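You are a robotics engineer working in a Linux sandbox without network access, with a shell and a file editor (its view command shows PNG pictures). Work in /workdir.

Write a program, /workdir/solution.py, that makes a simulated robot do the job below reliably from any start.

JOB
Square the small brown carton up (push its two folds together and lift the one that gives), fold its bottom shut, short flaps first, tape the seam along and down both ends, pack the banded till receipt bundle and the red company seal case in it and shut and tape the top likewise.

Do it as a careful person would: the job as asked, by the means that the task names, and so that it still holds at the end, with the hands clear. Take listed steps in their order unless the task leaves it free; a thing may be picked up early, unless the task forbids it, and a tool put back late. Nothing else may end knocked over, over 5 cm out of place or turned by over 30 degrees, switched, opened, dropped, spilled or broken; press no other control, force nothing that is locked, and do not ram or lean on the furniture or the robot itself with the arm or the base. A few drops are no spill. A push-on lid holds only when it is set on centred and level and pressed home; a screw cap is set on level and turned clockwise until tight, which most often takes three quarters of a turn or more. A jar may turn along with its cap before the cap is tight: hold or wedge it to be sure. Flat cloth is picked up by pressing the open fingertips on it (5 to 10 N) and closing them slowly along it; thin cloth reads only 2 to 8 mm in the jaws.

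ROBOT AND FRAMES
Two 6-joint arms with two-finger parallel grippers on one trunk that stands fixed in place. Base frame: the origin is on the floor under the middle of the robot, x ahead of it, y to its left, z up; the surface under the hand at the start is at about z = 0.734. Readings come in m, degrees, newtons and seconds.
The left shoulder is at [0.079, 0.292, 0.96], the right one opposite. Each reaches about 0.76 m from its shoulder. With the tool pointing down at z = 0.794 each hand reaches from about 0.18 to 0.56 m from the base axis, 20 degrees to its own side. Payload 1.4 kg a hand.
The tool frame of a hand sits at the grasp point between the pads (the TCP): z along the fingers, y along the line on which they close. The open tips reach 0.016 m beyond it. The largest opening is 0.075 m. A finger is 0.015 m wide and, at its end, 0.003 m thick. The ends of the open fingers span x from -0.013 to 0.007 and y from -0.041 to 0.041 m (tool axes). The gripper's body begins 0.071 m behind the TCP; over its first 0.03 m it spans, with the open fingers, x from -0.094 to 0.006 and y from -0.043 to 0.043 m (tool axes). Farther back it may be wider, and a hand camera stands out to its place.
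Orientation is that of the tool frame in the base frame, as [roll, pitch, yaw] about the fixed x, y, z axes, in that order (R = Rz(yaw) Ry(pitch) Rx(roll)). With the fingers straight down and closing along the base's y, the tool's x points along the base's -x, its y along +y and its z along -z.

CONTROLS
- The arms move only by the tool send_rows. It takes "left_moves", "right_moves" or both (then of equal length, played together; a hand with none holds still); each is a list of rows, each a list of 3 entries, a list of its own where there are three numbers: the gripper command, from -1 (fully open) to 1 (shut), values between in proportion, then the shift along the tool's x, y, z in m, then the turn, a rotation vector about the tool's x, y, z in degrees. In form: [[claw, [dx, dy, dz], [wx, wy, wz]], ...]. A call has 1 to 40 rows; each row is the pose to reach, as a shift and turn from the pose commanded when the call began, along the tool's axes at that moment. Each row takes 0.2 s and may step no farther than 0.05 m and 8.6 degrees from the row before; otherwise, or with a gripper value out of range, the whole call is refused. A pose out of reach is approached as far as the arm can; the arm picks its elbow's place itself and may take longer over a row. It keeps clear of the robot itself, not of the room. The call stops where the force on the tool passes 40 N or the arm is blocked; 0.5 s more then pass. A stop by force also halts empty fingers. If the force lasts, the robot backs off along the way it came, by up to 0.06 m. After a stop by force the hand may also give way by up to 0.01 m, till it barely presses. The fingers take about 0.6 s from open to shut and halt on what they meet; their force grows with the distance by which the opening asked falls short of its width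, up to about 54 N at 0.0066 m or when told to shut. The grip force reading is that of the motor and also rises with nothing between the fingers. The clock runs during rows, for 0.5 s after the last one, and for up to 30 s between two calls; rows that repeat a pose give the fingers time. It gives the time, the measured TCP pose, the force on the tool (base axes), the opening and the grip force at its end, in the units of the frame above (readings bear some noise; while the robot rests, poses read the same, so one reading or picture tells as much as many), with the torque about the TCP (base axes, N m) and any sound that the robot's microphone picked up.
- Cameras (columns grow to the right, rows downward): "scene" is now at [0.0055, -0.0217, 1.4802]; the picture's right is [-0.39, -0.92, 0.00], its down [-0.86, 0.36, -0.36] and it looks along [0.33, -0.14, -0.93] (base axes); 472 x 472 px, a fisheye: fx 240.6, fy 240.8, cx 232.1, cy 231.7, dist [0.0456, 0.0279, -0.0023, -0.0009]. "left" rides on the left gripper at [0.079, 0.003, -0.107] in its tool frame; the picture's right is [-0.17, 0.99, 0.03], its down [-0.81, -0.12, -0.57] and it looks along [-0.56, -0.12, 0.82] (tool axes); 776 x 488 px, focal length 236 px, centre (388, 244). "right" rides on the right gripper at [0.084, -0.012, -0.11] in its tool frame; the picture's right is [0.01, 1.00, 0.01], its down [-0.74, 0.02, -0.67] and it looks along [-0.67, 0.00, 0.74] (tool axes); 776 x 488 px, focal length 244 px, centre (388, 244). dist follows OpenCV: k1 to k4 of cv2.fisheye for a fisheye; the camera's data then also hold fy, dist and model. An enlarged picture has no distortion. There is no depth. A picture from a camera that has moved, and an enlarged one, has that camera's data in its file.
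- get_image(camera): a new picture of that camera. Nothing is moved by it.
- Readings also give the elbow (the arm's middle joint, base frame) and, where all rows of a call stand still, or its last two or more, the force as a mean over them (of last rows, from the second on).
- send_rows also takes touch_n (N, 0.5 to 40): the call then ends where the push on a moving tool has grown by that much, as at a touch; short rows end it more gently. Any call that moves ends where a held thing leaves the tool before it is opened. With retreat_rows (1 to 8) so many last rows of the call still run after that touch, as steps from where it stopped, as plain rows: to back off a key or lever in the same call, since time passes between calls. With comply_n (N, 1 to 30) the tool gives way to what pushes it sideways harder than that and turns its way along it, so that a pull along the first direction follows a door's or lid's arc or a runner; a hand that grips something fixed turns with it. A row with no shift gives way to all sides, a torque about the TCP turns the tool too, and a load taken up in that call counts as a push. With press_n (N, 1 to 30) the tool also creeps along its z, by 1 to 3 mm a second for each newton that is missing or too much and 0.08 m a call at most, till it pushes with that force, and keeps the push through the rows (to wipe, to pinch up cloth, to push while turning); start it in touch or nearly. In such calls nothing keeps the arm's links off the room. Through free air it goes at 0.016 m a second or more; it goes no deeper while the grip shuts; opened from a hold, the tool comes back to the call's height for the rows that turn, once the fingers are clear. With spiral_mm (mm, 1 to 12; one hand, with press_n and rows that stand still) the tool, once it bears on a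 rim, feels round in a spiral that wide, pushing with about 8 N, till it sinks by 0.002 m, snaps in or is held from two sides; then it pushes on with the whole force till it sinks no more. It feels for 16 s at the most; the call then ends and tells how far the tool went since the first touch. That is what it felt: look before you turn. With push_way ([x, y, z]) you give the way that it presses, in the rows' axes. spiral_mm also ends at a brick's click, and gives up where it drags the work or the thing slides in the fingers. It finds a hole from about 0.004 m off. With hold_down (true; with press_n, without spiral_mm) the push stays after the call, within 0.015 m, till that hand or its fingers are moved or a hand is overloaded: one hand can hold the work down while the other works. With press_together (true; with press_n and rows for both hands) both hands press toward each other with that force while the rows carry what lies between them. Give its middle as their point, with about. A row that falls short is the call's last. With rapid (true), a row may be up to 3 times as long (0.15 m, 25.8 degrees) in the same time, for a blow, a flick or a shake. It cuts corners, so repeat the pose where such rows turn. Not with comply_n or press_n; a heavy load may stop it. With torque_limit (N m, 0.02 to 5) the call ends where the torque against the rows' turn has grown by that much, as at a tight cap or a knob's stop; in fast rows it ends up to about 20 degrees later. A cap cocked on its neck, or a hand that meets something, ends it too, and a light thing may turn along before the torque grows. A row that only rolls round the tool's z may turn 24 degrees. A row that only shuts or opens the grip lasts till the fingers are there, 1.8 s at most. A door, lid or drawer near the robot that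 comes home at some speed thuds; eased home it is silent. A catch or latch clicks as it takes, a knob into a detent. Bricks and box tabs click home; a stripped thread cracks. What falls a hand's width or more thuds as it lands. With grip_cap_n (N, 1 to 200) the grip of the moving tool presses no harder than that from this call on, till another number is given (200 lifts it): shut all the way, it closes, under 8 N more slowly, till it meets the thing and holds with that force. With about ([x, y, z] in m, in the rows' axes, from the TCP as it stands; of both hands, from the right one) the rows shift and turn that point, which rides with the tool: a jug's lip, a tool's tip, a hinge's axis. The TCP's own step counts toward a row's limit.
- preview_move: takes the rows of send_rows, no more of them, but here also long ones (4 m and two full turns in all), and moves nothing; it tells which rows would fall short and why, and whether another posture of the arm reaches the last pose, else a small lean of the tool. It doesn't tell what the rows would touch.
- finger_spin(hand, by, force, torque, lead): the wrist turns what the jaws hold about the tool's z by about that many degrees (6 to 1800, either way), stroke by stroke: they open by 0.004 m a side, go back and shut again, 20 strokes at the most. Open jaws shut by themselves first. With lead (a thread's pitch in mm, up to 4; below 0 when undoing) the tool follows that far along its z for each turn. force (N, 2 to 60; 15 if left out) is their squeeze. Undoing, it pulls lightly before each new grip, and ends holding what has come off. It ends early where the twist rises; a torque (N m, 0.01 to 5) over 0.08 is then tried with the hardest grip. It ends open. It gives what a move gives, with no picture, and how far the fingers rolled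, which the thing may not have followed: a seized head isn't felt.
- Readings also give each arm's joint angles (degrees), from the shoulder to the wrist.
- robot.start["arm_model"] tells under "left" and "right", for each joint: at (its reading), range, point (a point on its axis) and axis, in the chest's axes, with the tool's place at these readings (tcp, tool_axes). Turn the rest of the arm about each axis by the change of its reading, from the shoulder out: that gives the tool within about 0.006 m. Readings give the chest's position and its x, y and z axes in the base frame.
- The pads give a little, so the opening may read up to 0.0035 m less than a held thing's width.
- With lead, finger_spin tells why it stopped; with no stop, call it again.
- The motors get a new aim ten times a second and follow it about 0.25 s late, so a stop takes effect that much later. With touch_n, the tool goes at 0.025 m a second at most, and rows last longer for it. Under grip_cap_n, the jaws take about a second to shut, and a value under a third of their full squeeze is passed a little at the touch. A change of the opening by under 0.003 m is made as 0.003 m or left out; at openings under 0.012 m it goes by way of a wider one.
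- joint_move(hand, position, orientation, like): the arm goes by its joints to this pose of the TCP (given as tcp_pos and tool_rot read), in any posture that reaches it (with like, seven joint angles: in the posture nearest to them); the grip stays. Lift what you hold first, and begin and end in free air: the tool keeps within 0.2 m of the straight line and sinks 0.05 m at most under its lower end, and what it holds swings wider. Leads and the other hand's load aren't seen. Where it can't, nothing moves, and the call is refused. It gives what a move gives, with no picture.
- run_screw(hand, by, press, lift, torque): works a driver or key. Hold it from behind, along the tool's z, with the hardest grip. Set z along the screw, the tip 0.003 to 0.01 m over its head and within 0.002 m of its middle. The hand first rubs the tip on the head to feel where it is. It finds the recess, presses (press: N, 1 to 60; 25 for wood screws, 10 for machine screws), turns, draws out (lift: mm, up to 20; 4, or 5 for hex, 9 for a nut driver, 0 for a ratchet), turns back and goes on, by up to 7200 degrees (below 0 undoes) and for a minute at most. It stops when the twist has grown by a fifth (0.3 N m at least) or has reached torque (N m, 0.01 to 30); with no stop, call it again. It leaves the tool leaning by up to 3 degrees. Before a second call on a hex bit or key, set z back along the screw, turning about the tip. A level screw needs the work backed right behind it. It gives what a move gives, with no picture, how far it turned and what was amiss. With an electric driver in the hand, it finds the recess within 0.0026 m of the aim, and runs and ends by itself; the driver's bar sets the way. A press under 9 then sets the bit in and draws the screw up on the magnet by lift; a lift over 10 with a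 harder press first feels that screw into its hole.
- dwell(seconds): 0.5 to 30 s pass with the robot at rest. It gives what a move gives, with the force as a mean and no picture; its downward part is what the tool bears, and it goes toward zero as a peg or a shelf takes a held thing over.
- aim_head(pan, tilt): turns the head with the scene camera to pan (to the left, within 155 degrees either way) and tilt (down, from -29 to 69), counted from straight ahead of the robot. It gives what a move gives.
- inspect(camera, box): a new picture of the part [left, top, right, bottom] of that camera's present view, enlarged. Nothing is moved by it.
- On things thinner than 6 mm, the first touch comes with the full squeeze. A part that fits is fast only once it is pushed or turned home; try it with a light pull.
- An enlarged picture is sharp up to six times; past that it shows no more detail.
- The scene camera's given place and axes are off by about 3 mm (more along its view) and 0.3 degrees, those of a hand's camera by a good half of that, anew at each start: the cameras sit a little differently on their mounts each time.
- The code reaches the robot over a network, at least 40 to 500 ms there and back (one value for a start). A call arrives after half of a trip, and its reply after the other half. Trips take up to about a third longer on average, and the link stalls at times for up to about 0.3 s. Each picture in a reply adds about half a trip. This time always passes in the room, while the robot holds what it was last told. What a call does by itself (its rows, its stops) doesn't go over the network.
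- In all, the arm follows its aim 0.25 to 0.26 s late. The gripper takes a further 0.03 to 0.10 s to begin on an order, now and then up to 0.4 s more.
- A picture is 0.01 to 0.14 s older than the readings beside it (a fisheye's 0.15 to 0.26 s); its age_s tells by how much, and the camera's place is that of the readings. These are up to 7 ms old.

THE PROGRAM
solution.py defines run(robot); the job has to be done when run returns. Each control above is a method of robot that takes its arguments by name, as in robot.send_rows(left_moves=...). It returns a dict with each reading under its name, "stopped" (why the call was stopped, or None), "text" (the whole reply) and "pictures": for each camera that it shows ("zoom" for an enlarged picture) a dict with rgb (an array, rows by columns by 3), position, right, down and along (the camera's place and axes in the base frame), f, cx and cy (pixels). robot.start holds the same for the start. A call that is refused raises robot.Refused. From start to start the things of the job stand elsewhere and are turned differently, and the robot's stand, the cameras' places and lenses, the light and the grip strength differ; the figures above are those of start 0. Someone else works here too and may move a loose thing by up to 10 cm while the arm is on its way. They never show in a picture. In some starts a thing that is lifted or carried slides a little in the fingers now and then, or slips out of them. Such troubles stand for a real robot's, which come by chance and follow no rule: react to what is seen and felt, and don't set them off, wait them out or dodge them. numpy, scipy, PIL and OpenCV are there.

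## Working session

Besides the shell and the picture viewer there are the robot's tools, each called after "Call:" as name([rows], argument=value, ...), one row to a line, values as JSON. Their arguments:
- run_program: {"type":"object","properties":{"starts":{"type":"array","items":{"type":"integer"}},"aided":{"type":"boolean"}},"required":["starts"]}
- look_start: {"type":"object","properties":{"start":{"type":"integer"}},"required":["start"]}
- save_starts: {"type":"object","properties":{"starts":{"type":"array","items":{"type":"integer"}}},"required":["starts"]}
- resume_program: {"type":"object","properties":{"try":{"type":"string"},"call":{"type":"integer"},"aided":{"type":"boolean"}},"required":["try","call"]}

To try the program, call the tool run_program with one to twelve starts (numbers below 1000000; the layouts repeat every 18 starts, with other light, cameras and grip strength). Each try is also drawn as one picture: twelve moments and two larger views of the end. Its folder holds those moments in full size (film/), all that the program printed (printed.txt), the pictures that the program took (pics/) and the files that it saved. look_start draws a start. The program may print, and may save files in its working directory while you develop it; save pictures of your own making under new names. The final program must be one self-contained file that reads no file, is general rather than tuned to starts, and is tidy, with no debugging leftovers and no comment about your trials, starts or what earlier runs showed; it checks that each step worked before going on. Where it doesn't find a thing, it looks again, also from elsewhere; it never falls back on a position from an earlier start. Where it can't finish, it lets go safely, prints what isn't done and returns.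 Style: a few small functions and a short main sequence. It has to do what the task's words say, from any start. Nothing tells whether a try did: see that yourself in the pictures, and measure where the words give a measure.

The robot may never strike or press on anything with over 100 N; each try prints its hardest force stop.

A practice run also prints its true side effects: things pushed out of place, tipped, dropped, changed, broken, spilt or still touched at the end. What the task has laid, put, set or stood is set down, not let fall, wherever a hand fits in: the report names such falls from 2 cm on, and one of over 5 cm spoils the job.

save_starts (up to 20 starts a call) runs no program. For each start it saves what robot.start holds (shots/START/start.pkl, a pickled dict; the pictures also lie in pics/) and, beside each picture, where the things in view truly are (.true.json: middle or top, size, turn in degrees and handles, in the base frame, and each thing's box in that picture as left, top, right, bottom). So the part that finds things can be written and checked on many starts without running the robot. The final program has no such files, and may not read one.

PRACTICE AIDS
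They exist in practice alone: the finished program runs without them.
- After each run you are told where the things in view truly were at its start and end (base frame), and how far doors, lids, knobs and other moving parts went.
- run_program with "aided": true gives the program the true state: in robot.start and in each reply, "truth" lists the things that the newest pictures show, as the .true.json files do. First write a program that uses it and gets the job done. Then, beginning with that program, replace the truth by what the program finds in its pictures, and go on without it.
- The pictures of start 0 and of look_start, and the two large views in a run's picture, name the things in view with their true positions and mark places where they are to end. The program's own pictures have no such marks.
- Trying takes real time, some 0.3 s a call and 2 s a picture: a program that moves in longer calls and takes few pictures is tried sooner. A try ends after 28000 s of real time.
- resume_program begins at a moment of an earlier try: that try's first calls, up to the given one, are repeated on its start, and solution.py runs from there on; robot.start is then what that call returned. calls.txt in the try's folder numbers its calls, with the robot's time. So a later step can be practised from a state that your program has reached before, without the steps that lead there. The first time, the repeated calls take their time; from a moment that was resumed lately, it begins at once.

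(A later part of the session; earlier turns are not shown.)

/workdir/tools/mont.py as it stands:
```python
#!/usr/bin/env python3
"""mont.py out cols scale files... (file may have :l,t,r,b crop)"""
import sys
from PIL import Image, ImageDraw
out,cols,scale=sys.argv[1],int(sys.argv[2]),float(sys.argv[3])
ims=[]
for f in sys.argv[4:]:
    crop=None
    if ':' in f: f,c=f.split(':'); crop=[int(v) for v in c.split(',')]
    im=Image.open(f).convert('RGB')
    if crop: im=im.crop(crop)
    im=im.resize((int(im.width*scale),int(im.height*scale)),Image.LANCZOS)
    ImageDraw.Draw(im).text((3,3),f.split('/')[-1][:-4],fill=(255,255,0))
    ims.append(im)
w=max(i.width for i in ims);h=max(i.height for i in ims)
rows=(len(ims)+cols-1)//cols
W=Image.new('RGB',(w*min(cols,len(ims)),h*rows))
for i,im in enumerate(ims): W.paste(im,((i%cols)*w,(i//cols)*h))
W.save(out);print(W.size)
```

```bash
cd /workdir && P=runs/140_start233/pics; python3 tools/mont.py /tmp/m.png 3 0.7 $P/363_zoom.png $P/372_left.png $P/385_scene.png $P/386_zoom.png $P/394_left.png $P/412_scene.png
```

```text
(1629, 682)
```

View /tmp/m.png

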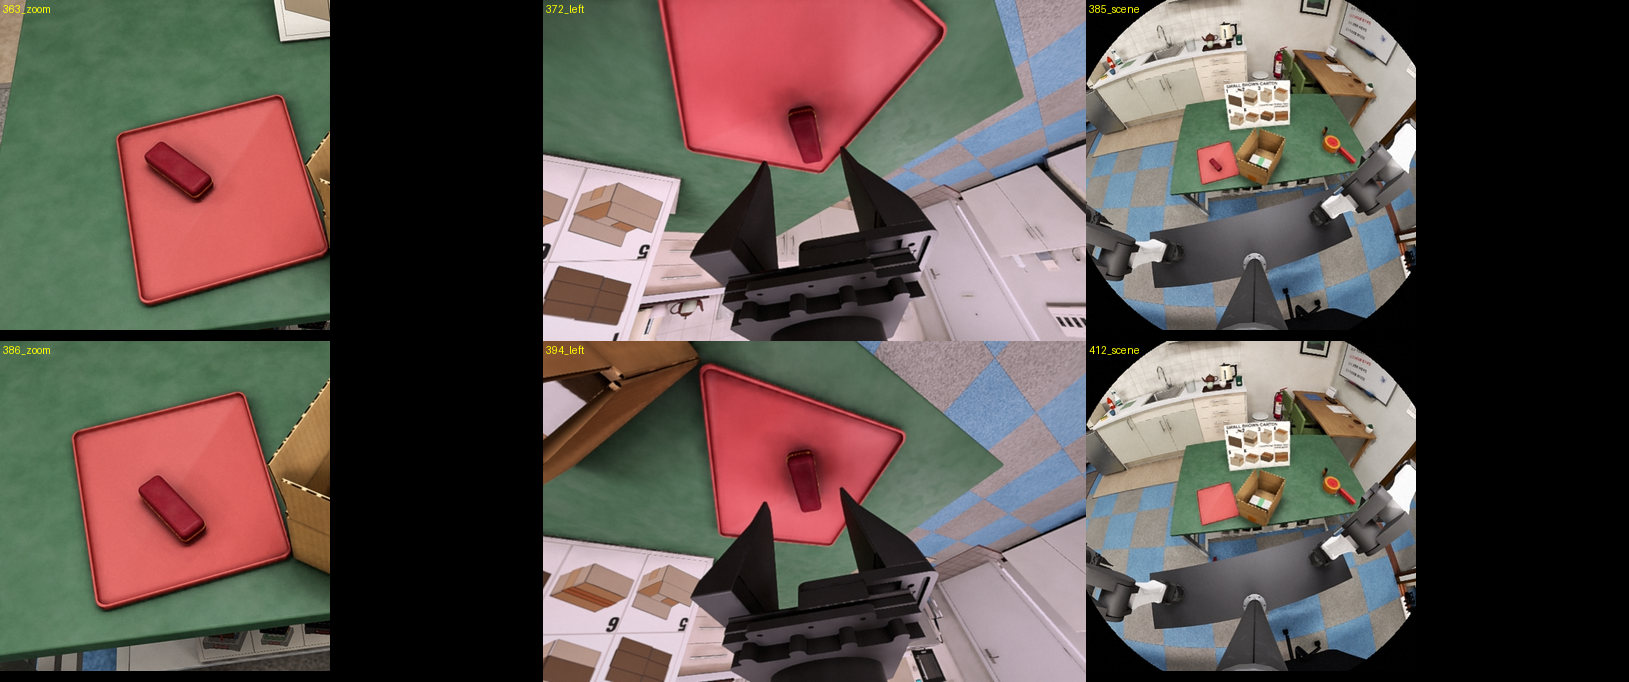

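```bash
cd /workdir && cat tools/ends.py; python3 tools/ends.py 140
```

```text
import sys,glob,re,cv2,numpy as np
# ends.py RUN..: for each run the taped bottom, the packed carton, the taped top, its first end, and the last view
rows=[]
for run in sys.argv[1:]:
  for d in sorted(glob.glob('/workdir/runs/%s*'%run)):
    P=sorted(glob.glob(d+'/pics/*.png'),key=lambda f:int(f.split('/')[-1].split('_')[0])); R=[i for i,f in enumerate(P) if 'right' in f and i>30]; L=[i for i,f in enumerate(P) if 'left' in f and i>30]
    checks=[i for i in R if not any(abs(i-l)<3 for l in L)]
    F=sorted(glob.glob(d+'/film/*.png'))
    pick=[P[checks[0]-1],P[checks[0]],P[L[-2]+2],P[checks[-1]-1],P[checks[-1]]] if checks else P[-5:]
    ims=[]
    for f in pick:
        im=cv2.imread(f); 
        if im.shape[1]>600: im=im[:400,130:530]
        ims.append(cv2.resize(im,(220,220),interpolation=cv2.INTER_AREA))
    row=np.hstack(ims); cv2.putText(row,d.split('start')[1],(3,15),0,.55,(0,255,255),2); rows.append(row)
cv2.imwrite('/tmp/m.png',np.vstack(rows))
```

View /tmp/m.png

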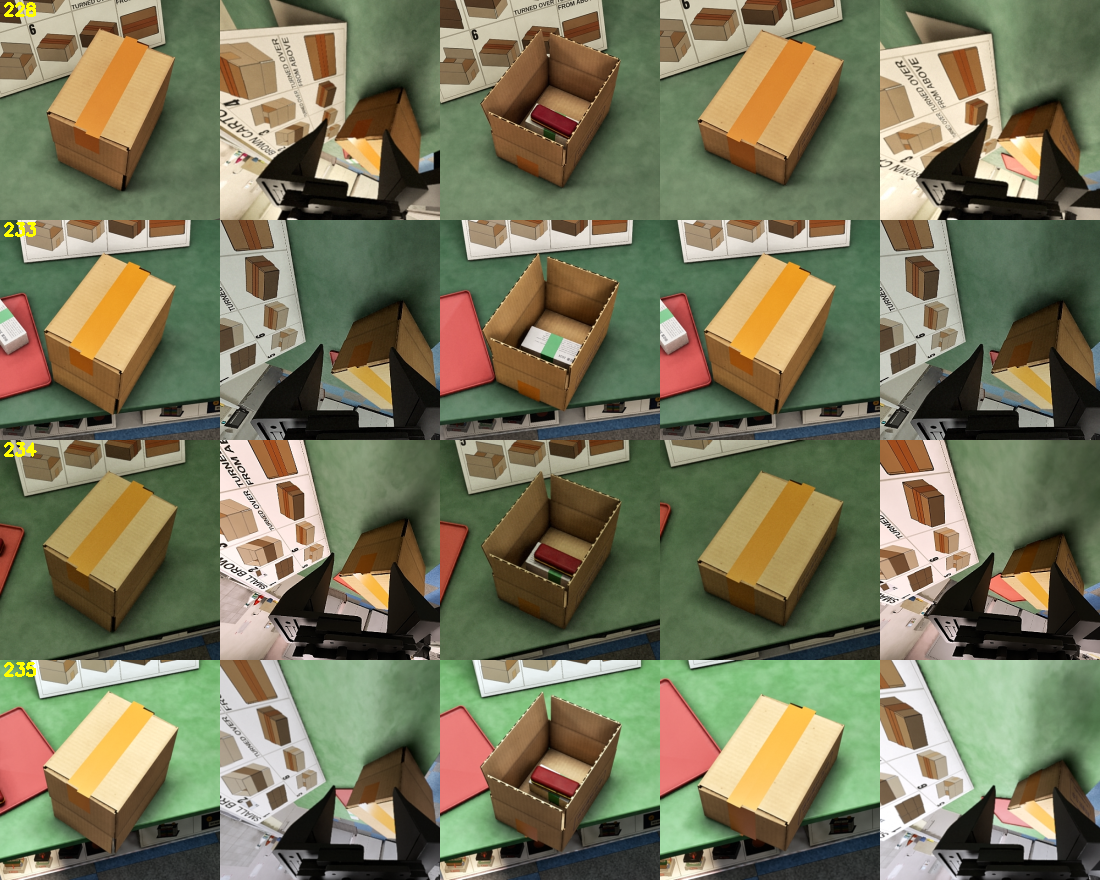

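```bash
cd /workdir && md5sum solution.py && wc -l solution.py && cat tools/ends.py && cat l.sh
```

```text
4dfc5d290e3a3520a141b832fc82c5e3  solution.py
1581 solution.py
import sys,glob,re,cv2,numpy as np
# ends.py RUN..: for each run the taped bottom, the packed carton, the taped top, its first end, and the last view
rows=[]
for run in sys.argv[1:]:
  for d in sorted(glob.glob('/workdir/runs/%s*'%run)):
    P=sorted(glob.glob(d+'/pics/*.png'),key=lambda f:int(f.split('/')[-1].split('_')[0])); R=[i for i,f in enumerate(P) if 'right' in f and i>30]; L=[i for i,f in enumerate(P) if 'left' in f and i>30]
    checks=[i for i in R if not any(abs(i-l)<3 for l in L)]
    F=sorted(glob.glob(d+'/film/*.png'))
    pick=[P[checks[0]-1],P[checks[0]],P[L[-2]+2],P[checks[-1]-1],P[checks[-1]]] if checks else P[-5:]
    ims=[]
    for f in pick:
        im=cv2.imread(f); 
        if im.shape[1]>600: im=im[:400,130:530]
        ims.append(cv2.resize(im,(220,220),interpolation=cv2.INTER_AREA))
    row=np.hstack(ims); cv2.putText(row,d.split('start')[1],(3,15),0,.55,(0,255,255),2); rows.append(row)
cv2.imwrite('/tmp/m.png',np.vstack(rows))
#!/bin/bash
# l.sh run from to : log lines between call numbers
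awk -v a=${2:-0} -v b=${3:-9999} '{if (match($0,/#[0-9]+/)) n=substr($0,RSTART+1,RLENGTH-1)+0} n>=a && n<=b' /workdir/runs/$1*/log.txt | grep -v -E "still .* [0-2] mm|!!" | sed -E 's/\(0\.([0-9]+) (-?)0\.([0-9]+) 0\.[0-9]+/(\1 \2\3/; s/ +/ /g; s/ t90//' | cut -c1-170
```

Call:
run_program(starts=[236,237,238,239,240,241,242,243])

```text
start 236: the program ran to its end; ended at 1067 s after 473 calls; force stops 0; side effects: none; picture: runs/141_start236/film.png
truly, at the start (base frame, m): small brown carton middle [0.314, -0.157, 0.734], turned -108.0 degrees; banded till receipt bundle middle [0.46, 0.186, 0.756], turned -115.0 degrees; small brown carton inside top [0.271, -0.144, 0.81], turned -108.0 degrees; red company seal case middle [0.357, 0.219, 0.75], turned 125.0 degrees; small brown carton left top flap middle [0.404, -0.154, 0.74], turned to 0.0 degrees (shut 90.0, open 0.0); small brown carton left wall middle [0.323, -0.129, 0.74], turned to 2.0 degrees (shut 90.0, open 0.0); small brown carton front top flap middle [0.399, -0.184, 0.734], turned to 0.0 degrees (shut 90.0, open 0.0); small brown carton left bottom flap middle [0.242, -0.103, 0.74], turned to 0.0 degrees (shut 90.0, open 0.0); small brown carton front bottom flap middle [0.229, -0.131, 0.734], turned to 0.0 degrees (shut 90.0, open 0.0); small brown carton back wall middle [0.269, -0.3, 0.743], turned to 178.0 degrees (shut 90.0, open 0.0); small brown carton back top flap middle [0.353, -0.327, 0.743], turned to 0.0 degrees (shut 90.0, open 0.0); small brown carton back bottom flap middle [0.184, -0.274, 0.743], turned to 0.0 degrees (shut 90.0, open 0.0); carton leaflet middle [0.661, -0.278, 0.865], turned -82.0 degrees; outgoing goods tray middle [0.411, 0.165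, 0.738], turned 88.0 degrees
truly, at the end (base frame, m): small brown carton middle [0.467, -0.076, 0.784], turned -45.0 degrees; red company seal case middle [0.41, -0.135, 0.79], turned -133.0 degrees; red tape gun middle [0.33, -0.606, 0.761], turned 12.0 degrees
truly, parts that move: small brown carton left top flap turns from 90 (shut) to 0 (open) degrees: 0 at the start, -1.4 to 163.8 on the way, 94.7 at the end; small brown carton left wall turns from 90 (shut) to 0 (open) degrees: 2 at the start, 2 to 129.6 on the way, 87.4 at the end; small brown carton front top flap turns from 90 (shut) to 0 (open) degrees: 0 at the start, -12.7 to 90.4 on the way, 90.4 at the end; small brown carton left bottom flap turns from 90 (shut) to 0 (open) degrees: 0 at the start, 0 to 163.7 on the way, 90 at the end; small brown carton front bottom flap turns from 90 (shut) to 0 (open) degrees: 0 at the start, -6.3 to 90.4 on the way, 90 at the end; small brown carton back wall turns from 90 (shut) to 0 (open) degrees: 178 at the start, 50.4 to 178 on the way, 92.6 at the end; small brown carton back top flap turns from 90 (shut) to 0 (open) degrees: 0 at the start, -0.8 to 90.4 on the way, 90.3 at the end; small brown carton back bottom flap turns from 90 (shut) to 0 (open) degrees: 0 at the start, -12.8 to 90.4 on the way, 90.1 at the end

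start 237: the program ran to its end; ended at 1254 s after 516 calls; force stops 0; side effects: none; picture: runs/141_start237/film.png
truly, at the start (base frame, m): small brown carton middle [0.455, -0.065, 0.724], turned -75.0 degrees; banded till receipt bundle middle [0.528, 0.183, 0.747], turned 130.0 degrees; small brown carton inside top [0.412, -0.076, 0.801], turned -75.0 degrees; red company seal case middle [0.619, 0.2, 0.74], turned -54.0 degrees; small brown carton left bottom flap middle [0.366, -0.058, 0.731], turned to 0.0 degrees (shut 90.0, open 0.0); small brown carton front bottom flap middle [0.37, -0.088, 0.724], turned to 0.0 degrees (shut 90.0, open 0.0); small brown carton back bottom flap middle [0.409, -0.232, 0.733], turned to 0.0 degrees (shut 90.0, open 0.0); small brown carton left wall middle [0.448, -0.035, 0.731], turned to 2.0 degrees (shut 90.0, open 0.0); small brown carton back wall middle [0.494, -0.209, 0.733], turned to 178.0 degrees (shut 90.0, open 0.0); small brown carton left top flap middle [0.53, -0.013, 0.731], turned to 0.0 degrees (shut 90.0, open 0.0); small brown carton front top flap middle [0.541, -0.041, 0.724], turned to 0.0 degrees (shut 90.0, open 0.0); small brown carton back top flap middle [0.58, -0.186, 0.733], turned to 0.0 degrees (shut 90.0, open 0.0)
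truly, at the end (base frame, m): small brown carton middle [0.504, -0.09, 0.775], turned -47.0 degrees; red company seal case middle [0.444, -0.152, 0.781], turned 45.0 degrees
truly, parts that move: small brown carton left bottom flap turns from 90 (shut) to 0 (open) degrees: 0 at the start, 0 to 162.4 on the way, 90.6 at the end; small brown carton front bottom flap turns from 90 (shut) to 0 (open) degrees: 0 at the start, -6.7 to 90.4 on the way, 90.1 at the end; small brown carton back bottom flap turns from 90 (shut) to 0 (open) degrees: 0 at the start, -12 to 90.5 on the way, 90 at the end; small brown carton left wall turns from 90 (shut) to 0 (open) degrees: 2 at the start, 2 to 135 on the way, 87.4 at the end; small brown carton back wall turns from 90 (shut) to 0 (open) degrees: 178 at the start, 45 to 178 on the way, 92.6 at the end; small brown carton left top flap turns from 90 (shut) to 0 (open) degrees: 0 at the start, -1.4 to 163.1 on the way, 95.6 at the end; small brown carton front top flap turns from 90 (shut) to 0 (open) degrees: 0 at the start, -13.3 to 90.5 on the way, 90.4 at the end; small brown carton back top flap turns from 90 (shut) to 0 (open) degrees: 0 at the start, -1.4 to 90.4 on the way, 90.3 at the end
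bring_near: the left hand does not hold what it should

start 238: the program ran to its end; ended at 1031 s after 465 calls; force stops 0; side effects: none; picture: runs/141_start238/film.png
truly, at the start (base frame, m): small brown carton middle [0.373, -0.175, 0.742], turned -82.0 degrees; banded till receipt bundle middle [0.345, 0.079, 0.764], turned 97.0 degrees; small brown carton inside top [0.329, -0.182, 0.818], turned -82.0 degrees; red company seal case middle [0.454, 0.082, 0.757], turned -131.0 degrees; small brown carton back bottom flap middle [0.306, -0.336, 0.751], turned to 0.0 degrees (shut 90.0, open 0.0); small brown carton back wall middle [0.394, -0.324, 0.751], turned to 178.0 degrees (shut 90.0, open 0.0); small brown carton front bottom flap middle [0.285, -0.188, 0.742], turned to 0.0 degrees (shut 90.0, open 0.0); small brown carton back top flap middle [0.482, -0.311, 0.751], turned to 0.0 degrees (shut 90.0, open 0.0); small brown carton left bottom flap middle [0.285, -0.157, 0.748], turned to 0.0 degrees (shut 90.0, open 0.0); small brown carton left wall middle [0.369, -0.146, 0.748], turned to 2.0 degrees (shut 90.0, open 0.0); small brown carton front top flap middle [0.461, -0.163, 0.742], turned to 0.0 degrees (shut 90.0, open 0.0); small brown carton left top flap middle [0.453, -0.134, 0.748], turned to 0.0 degrees (shut 90.0, open 0.0); red tape gun middle [0.458, -0.557, 0.769], turned -27.0 degrees; outgoing goods tray middle [0.393, 0.135, 0.746], turned -87.0 degrees; carton leaflet middle [0.715, -0.232, 0.873], turned -86.0 degrees
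truly, at the end (base frame, m): small brown carton middle [0.484, -0.073, 0.792], turned -43.0 degrees; red company seal case middle [0.428, -0.134, 0.797], turned -134.0 degrees; red tape gun middle [0.454, -0.55, 0.769], turned -28.0 degrees
truly, parts that move: small brown carton back bottom flap turns from 90 (shut) to 0 (open) degrees: 0 at the start, -15.2 to 90.4 on the way, 90.1 at the end; small brown carton back wall turns from 90 (shut) to 0 (open) degrees: 178 at the start, 45.2 to 178 on the way, 92.6 at the end; small brown carton front bottom flap turns from 90 (shut) to 0 (open) degrees: 0 at the start, -3.3 to 90.4 on the way, 90.1 at the end; small brown carton back top flap turns from 90 (shut) to 0 (open) degrees: 0 at the start, -1.1 to 90.4 on the way, 90.3 at the end; small brown carton left bottom flap turns from 90 (shut) to 0 (open) degrees: 0 at the start, 0 to 162.6 on the way, 90 at the end; small brown carton left wall turns from 90 (shut) to 0 (open) degrees: 2 at the start, 2 to 134.8 on the way, 87.4 at the end; small brown carton front top flap turns from 90 (shut) to 0 (open) degrees: 0 at the start, -15.1 to 90.4 on the way, 90.4 at the end; small brown carton left top flap turns from 90 (shut) to 0 (open) degrees: 0 at the start, -1.4 to 163.3 on the way, 93.5 at the end

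start 239: the program ran to its end; ended at 1169 s after 483 calls; force stops 0; side effects: none; picture: runs/141_start239/film.png
truly, at the start (base frame, m): small brown carton middle [0.416, -0.154, 0.737], turned -97.0 degrees; banded till receipt bundle middle [0.422, 0.169, 0.761], turned -172.0 degrees; small brown carton inside top [0.372, -0.149, 0.814], turned -97.0 degrees; red company seal case middle [0.522, 0.22, 0.755], turned -51.0 degrees; small brown carton left bottom flap middle [0.336, -0.114, 0.743], turned to 0.0 degrees (shut 90.0, open 0.0); small brown carton front bottom flap middle [0.328, -0.143, 0.737], turned to 0.0 degrees (shut 90.0, open 0.0); small brown carton left wall middle [0.42, -0.124, 0.743], turned to 2.0 degrees (shut 90.0, open 0.0); small brown carton back bottom flap middle [0.311, -0.292, 0.746], turned to 0.0 degrees (shut 90.0, open 0.0); small brown carton back wall middle [0.399, -0.303, 0.746], turned to 178.0 degrees (shut 90.0, open 0.0); small brown carton left top flap middle [0.504, -0.134, 0.743], turned to 0.0 degrees (shut 90.0, open 0.0); small brown carton front top flap middle [0.505, -0.164, 0.737], turned to 0.0 degrees (shut 90.0, open 0.0); small brown carton back top flap middle [0.487, -0.313, 0.746], turned to 0.0 degrees (shut 90.0, open 0.0); outgoing goods tray middle [0.442, 0.223, 0.742], turned -46.0 degrees; carton leaflet middle [0.722, -0.216, 0.868], turned -82.0 degrees
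truly, at the end (base frame, m): small brown carton middle [0.482, -0.089, 0.788], turned -45.0 degrees; red company seal case middle [0.423, -0.149, 0.796], turned 47.0 degrees
truly, parts that move: small brown carton left bottom flap turns from 90 (shut) to 0 (open) degrees: 0 at the start, 0 to 163.9 on the way, 90.4 at the end; small brown carton front bottom flap turns from 90 (shut) to 0 (open) degrees: 0 at the start, -4.8 to 90.4 on the way, 90.1 at the end; small brown carton left wall turns from 90 (shut) to 0 (open) degrees: 2 at the start, 2 to 135 on the way, 87.4 at the end; small brown carton back bottom flap turns from 90 (shut) to 0 (open) degrees: 0 at the start, -12.9 to 90.5 on the way, 90.1 at the end; small brown carton back wall turns from 90 (shut) to 0 (open) degrees: 178 at the start, 45 to 178 on the way, 92.6 at the end; small brown carton left top flap turns from 90 (shut) to 0 (open) degrees: 0 at the start, -1.4 to 163.3 on the way, 94.5 at the end; small brown carton front top flap turns from 90 (shut) to 0 (open) degrees: 0 at the start, -14.4 to 90.4 on the way, 90.4 at the end; small brown carton back top flap turns from 90 (shut) to 0 (open) degrees: 0 at the start, -1.2 to 90.4 on the way, 90.3 at the end
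pack: the left hand does not hold what it should

start 240: the program ran to its end; ended at 1142 s after 484 calls; force stops 0; side effects: none; picture: runs/141_start240/film.png
truly, at the start (base frame, m): small brown carton middle [0.521, -0.214, 0.738], turned -116.0 degrees; banded till receipt bundle middle [0.489, 0.04, 0.76], turned 49.0 degrees; small brown carton inside top [0.48, -0.195, 0.815], turned -116.0 degrees; red company seal case middle [0.599, 0.024, 0.754], turned -120.0 degrees; small brown carton back bottom flap middle [0.376, -0.311, 0.747], turned to 0.0 degrees (shut 90.0, open 0.0); small brown carton back wall middle [0.456, -0.349, 0.747], turned to 178.0 degrees (shut 90.0, open 0.0); small brown carton front bottom flap middle [0.441, -0.176, 0.738], turned to 0.0 degrees (shut 90.0, open 0.0); small brown carton left bottom flap middle [0.457, -0.15, 0.744], turned to 0.0 degrees (shut 90.0, open 0.0); small brown carton left wall middle [0.534, -0.187, 0.744], turned to 2.0 degrees (shut 90.0, open 0.0); small brown carton back top flap middle [0.536, -0.388, 0.747], turned to 0.0 degrees (shut 90.0, open 0.0); small brown carton front top flap middle [0.601, -0.253, 0.738], turned to 0.0 degrees (shut 90.0, open 0.0); small brown carton left top flap middle [0.61, -0.224, 0.744], turned to 0.0 degrees (shut 90.0, open 0.0); red tape gun middle [0.524, -0.588, 0.765], turned 19.0 degrees; outgoing goods tray middle [0.541, 0.069, 0.742], turned -91.0 degrees
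truly, at the end (base frame, m): small brown carton middle [0.477, -0.104, 0.789], turned -39.0 degrees; banded till receipt bundle middle [0.424, -0.169, 0.76], turned 46.0 degrees; red company seal case middle [0.468, -0.199, 0.76], turned 48.0 degrees; small brown carton back wall middle [0.38, -0.223, 0.789], turned to 89.6 degrees (shut 90.0, open 0.0)
truly, parts that move: small brown carton back bottom flap turns from 90 (shut) to 0 (open) degrees: 0 at the start, -13.2 to 90.5 on the way, 90.1 at the end; small brown carton back wall turns from 90 (shut) to 0 (open) degrees: 178 at the start, 45 to 178 on the way, 89.6 at the end; small brown carton front bottom flap turns from 90 (shut) to 0 (open) degrees: 0 at the start, -6.2 to 90.4 on the way, 90.1 at the end; small brown carton left bottom flap turns from 90 (shut) to 0 (open) degrees: 0 at the start, 0 to 161.9 on the way, 89.8 at the end; small brown carton left wall turns from 90 (shut) to 0 (open) degrees: 2 at the start, 2 to 135 on the way, 90.4 at the end; small brown carton back top flap turns from 90 (shut) to 0 (open) degrees: 0 at the start, -0.7 to 90.3 on the way, 90.2 at the end; small brown carton front top flap turns from 90 (shut) to 0 (open) degrees: 0 at the start, -14.9 to 90.4 on the way, 90.3 at the end; small brown carton left top flap turns from 90 (shut) to 0 (open) degrees: 0 at the start, -1.4 to 161.7 on the way, 94.5 at the end

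start 241: the program ran to its end; ended at 1099 s after 486 calls; force stops 0; side effects: none; picture: runs/141_start241/film.png
truly, at the start (base frame, m): small brown carton middle [0.475, -0.127, 0.725], turned -95.0 degrees; banded till receipt bundle middle [0.497, 0.194, 0.749], turned 0.0 degrees; small brown carton inside top [0.431, -0.123, 0.802], turned -95.0 degrees; red company seal case middle [0.465, 0.065, 0.741], turned 178.0 degrees; outgoing goods tray middle [0.517, 0.128, 0.729], turned 170.0 degrees; small brown carton front bottom flap middle [0.386, -0.119, 0.725], turned to 0.0 degrees (shut 90.0, open 0.0); small brown carton left bottom flap middle [0.393, -0.09, 0.732], turned to 0.0 degrees (shut 90.0, open 0.0); small brown carton back bottom flap middle [0.374, -0.269, 0.734], turned to 0.0 degrees (shut 90.0, open 0.0); small brown carton left wall middle [0.478, -0.097, 0.732], turned to 2.0 degrees (shut 90.0, open 0.0); small brown carton back wall middle [0.462, -0.276, 0.734], turned to 178.0 degrees (shut 90.0, open 0.0); small brown carton left top flap middle [0.562, -0.104, 0.732], turned to 0.0 degrees (shut 90.0, open 0.0); small brown carton front top flap middle [0.564, -0.134, 0.725], turned to 0.0 degrees (shut 90.0, open 0.0); small brown carton back top flap middle [0.551, -0.284, 0.734], turned to 0.0 degrees (shut 90.0, open 0.0)
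truly, at the end (base frame, m): small brown carton middle [0.498, -0.09, 0.776], turned -43.0 degrees; red company seal case middle [0.438, -0.156, 0.786], turned -132.0 degrees; red tape gun middle [0.441, -0.58, 0.752], turned -33.0 degrees
truly, parts that move: small brown carton front bottom flap turns from 90 (shut) to 0 (open) degrees: 0 at the start, -6.2 to 90.2 on the way, 90 at the end; small brown carton left bottom flap turns from 90 (shut) to 0 (open) degrees: 0 at the start, 0 to 163.5 on the way, 89.7 at the end; small brown carton back bottom flap turns from 90 (shut) to 0 (open) degrees: 0 at the start, -12.4 to 90.4 on the way, 90 at the end; small brown carton left wall turns from 90 (shut) to 0 (open) degrees: 2 at the start, 2 to 135 on the way, 87.4 at the end; small brown carton back wall turns from 90 (shut) to 0 (open) degrees: 178 at the start, 45 to 178 on the way, 92.6 at the end; small brown carton left top flap turns from 90 (shut) to 0 (open) degrees: 0 at the start, -1.4 to 162.9 on the way, 94.8 at the end; small brown carton front top flap turns from 90 (shut) to 0 (open) degrees: 0 at the start, -13.3 to 90.4 on the way, 90.4 at the end; small brown carton back top flap turns from 90 (shut) to 0 (open) degrees: 0 at the start, -0.7 to 90.4 on the way, 90.3 at the end

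start 242: the program ran to its end; ended at 1023 s after 469 calls; force stops 0; side effects: none; picture: runs/141_start242/film.png
truly, at the start (base frame, m): small brown carton middle [0.522, -0.103, 0.735], turned -100.0 degrees; banded till receipt bundle middle [0.523, 0.275, 0.758], turned 1.0 degrees; small brown carton inside top [0.478, -0.095, 0.811], turned -100.0 degrees; red company seal case middle [0.507, 0.179, 0.751], turned -95.0 degrees; small brown carton back bottom flap middle [0.407, -0.234, 0.744], turned to 0.0 degrees (shut 90.0, open 0.0); small brown carton front bottom flap middle [0.434, -0.087, 0.735], turned to 0.0 degrees (shut 90.0, open 0.0); small brown carton right bottom flap middle [0.406, -0.265, 0.737], turned to -0.0 degrees (shut 90.0, open 0.0); small brown carton left bottom flap middle [0.444, -0.058, 0.741], turned to 0.0 degrees (shut 90.0, open 0.0); small brown carton back wall middle [0.495, -0.25, 0.744], turned to 178.0 degrees (shut 90.0, open 0.0); small brown carton left wall middle [0.527, -0.073, 0.741], turned to 2.0 degrees (shut 90.0, open 0.0); small brown carton back top flap middle [0.582, -0.266, 0.744], turned to 0.0 degrees (shut 90.0, open 0.0); small brown carton front top flap middle [0.609, -0.119, 0.735], turned to 0.0 degrees (shut 90.0, open 0.0); small brown carton left top flap middle [0.611, -0.088, 0.741], turned to 0.0 degrees (shut 90.0, open 0.0)
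truly, at the end (base frame, m): small brown carton middle [0.485, -0.086, 0.785], turned -44.0 degrees; red company seal case middle [0.43, -0.146, 0.792], turned -132.0 degrees
truly, parts that move: small brown carton back bottom flap turns from 90 (shut) to 0 (open) degrees: 0 at the start, -12.7 to 90.5 on the way, 90.1 at the end; small brown carton front bottom flap turns from 90 (shut) to 0 (open) degrees: 0 at the start, -6.6 to 90.4 on the way, 90.1 at the end; small brown carton right bottom flap turns from 90 (shut) to 0 (open) degrees: -0 at the start, -0 to 163 on the way, 89.8 at the end; small brown carton left bottom flap turns from 90 (shut) to 0 (open) degrees: 0 at the start, 0 to 162.9 on the way, 90 at the end; small brown carton back wall turns from 90 (shut) to 0 (open) degrees: 178 at the start, 45 to 178 on the way, 92.6 at the end; small brown carton left wall turns from 90 (shut) to 0 (open) degrees: 2 at the start, 2 to 135 on the way, 87.4 at the end; small brown carton back top flap turns from 90 (shut) to 0 (open) degrees: 0 at the start, -0.6 to 90.4 on the way, 90.3 at the end; small brown carton front top flap turns from 90 (shut) to 0 (open) degrees: 0 at the start, -14.3 to 90.4 on the way, 90.4 at the end

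start 243: the program ran to its end; ended at 1127 s after 491 calls; force stops 0; side effects: none; picture: runs/141_start243/film.png
truly, at the start (base frame, m): small brown carton middle [0.395, -0.159, 0.726], turned -101.0 degrees; banded till receipt bundle middle [0.442, 0.266, 0.749], turned -109.0 degrees; small brown carton inside top [0.351, -0.151, 0.803], turned -101.0 degrees; red company seal case middle [0.349, 0.256, 0.741], turned -113.0 degrees; small brown carton front bottom flap middle [0.307, -0.143, 0.726], turned to 0.0 degrees (shut 90.0, open 0.0); small brown carton left bottom flap middle [0.317, -0.114, 0.732], turned to 0.0 degrees (shut 90.0, open 0.0); small brown carton left wall middle [0.4, -0.129, 0.732], turned to 2.0 degrees (shut 90.0, open 0.0); small brown carton back wall middle [0.367, -0.306, 0.735], turned to 178.0 degrees (shut 90.0, open 0.0); small brown carton back bottom flap middle [0.28, -0.29, 0.735], turned to 0.0 degrees (shut 90.0, open 0.0); small brown carton left top flap middle [0.484, -0.145, 0.732], turned to 0.0 degrees (shut 90.0, open 0.0); small brown carton front top flap middle [0.482, -0.175, 0.726], turned to 0.0 degrees (shut 90.0, open 0.0); outgoing goods tray middle [0.407, 0.217, 0.73], turned 91.0 degrees; small brown carton back top flap middle [0.455, -0.322, 0.735], turned to 0.0 degrees (shut 90.0, open 0.0); red tape gun middle [0.45, -0.534, 0.753], turned 24.0 degrees; carton leaflet middle [0.763, -0.196, 0.857], turned -101.0 degrees
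truly, at the end (base frame, m): small brown carton middle [0.493, -0.08, 0.776], turned -42.0 degrees; red company seal case middle [0.44, -0.137, 0.783], turned -130.0 degrees; red tape gun middle [0.447, -0.531, 0.753], turned 24.0 degrees
truly, parts that move: small brown carton front bottom flap turns from 90 (shut) to 0 (open) degrees: 0 at the start, -5 to 90.2 on the way, 90 at the end; small brown carton left bottom flap turns from 90 (shut) to 0 (open) degrees: 0 at the start, 0 to 162.4 on the way, 89.8 at the end; small brown carton left wall turns from 90 (shut) to 0 (open) degrees: 2 at the start, 2 to 135 on the way, 87.4 at the end; small brown carton back wall turns from 90 (shut) to 0 (open) degrees: 178 at the start, 45 to 178 on the way, 92.6 at the end; small brown carton back bottom flap turns from 90 (shut) to 0 (open) degrees: 0 at the start, -14.5 to 90.4 on the way, 90 at the end; small brown carton left top flap turns from 90 (shut) to 0 (open) degrees: 0 at the start, -1.4 to 163 on the way, 93.7 at the end; small brown carton front top flap turns from 90 (shut) to 0 (open) degrees: 0 at the start, -14.8 to 90.4 on the way, 90.4 at the end; small brown carton back top flap turns from 90 (shut) to 0 (open) degrees: 0 at the start, 0 to 90.4 on the way, 90.3 at the end
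```

```bash
cd /workdir && python3 tools/ends.py 141 && for d in runs/141*; do echo $d; cat $d/printed.txt; done
```

```text
runs/141_start236
runs/141_start237
bring_near: the left hand does not hold what it should
runs/141_start238
runs/141_start239
pack: the left hand does not hold what it should
runs/141_start240
runs/141_start241
runs/141_start242
runs/141_start243
```

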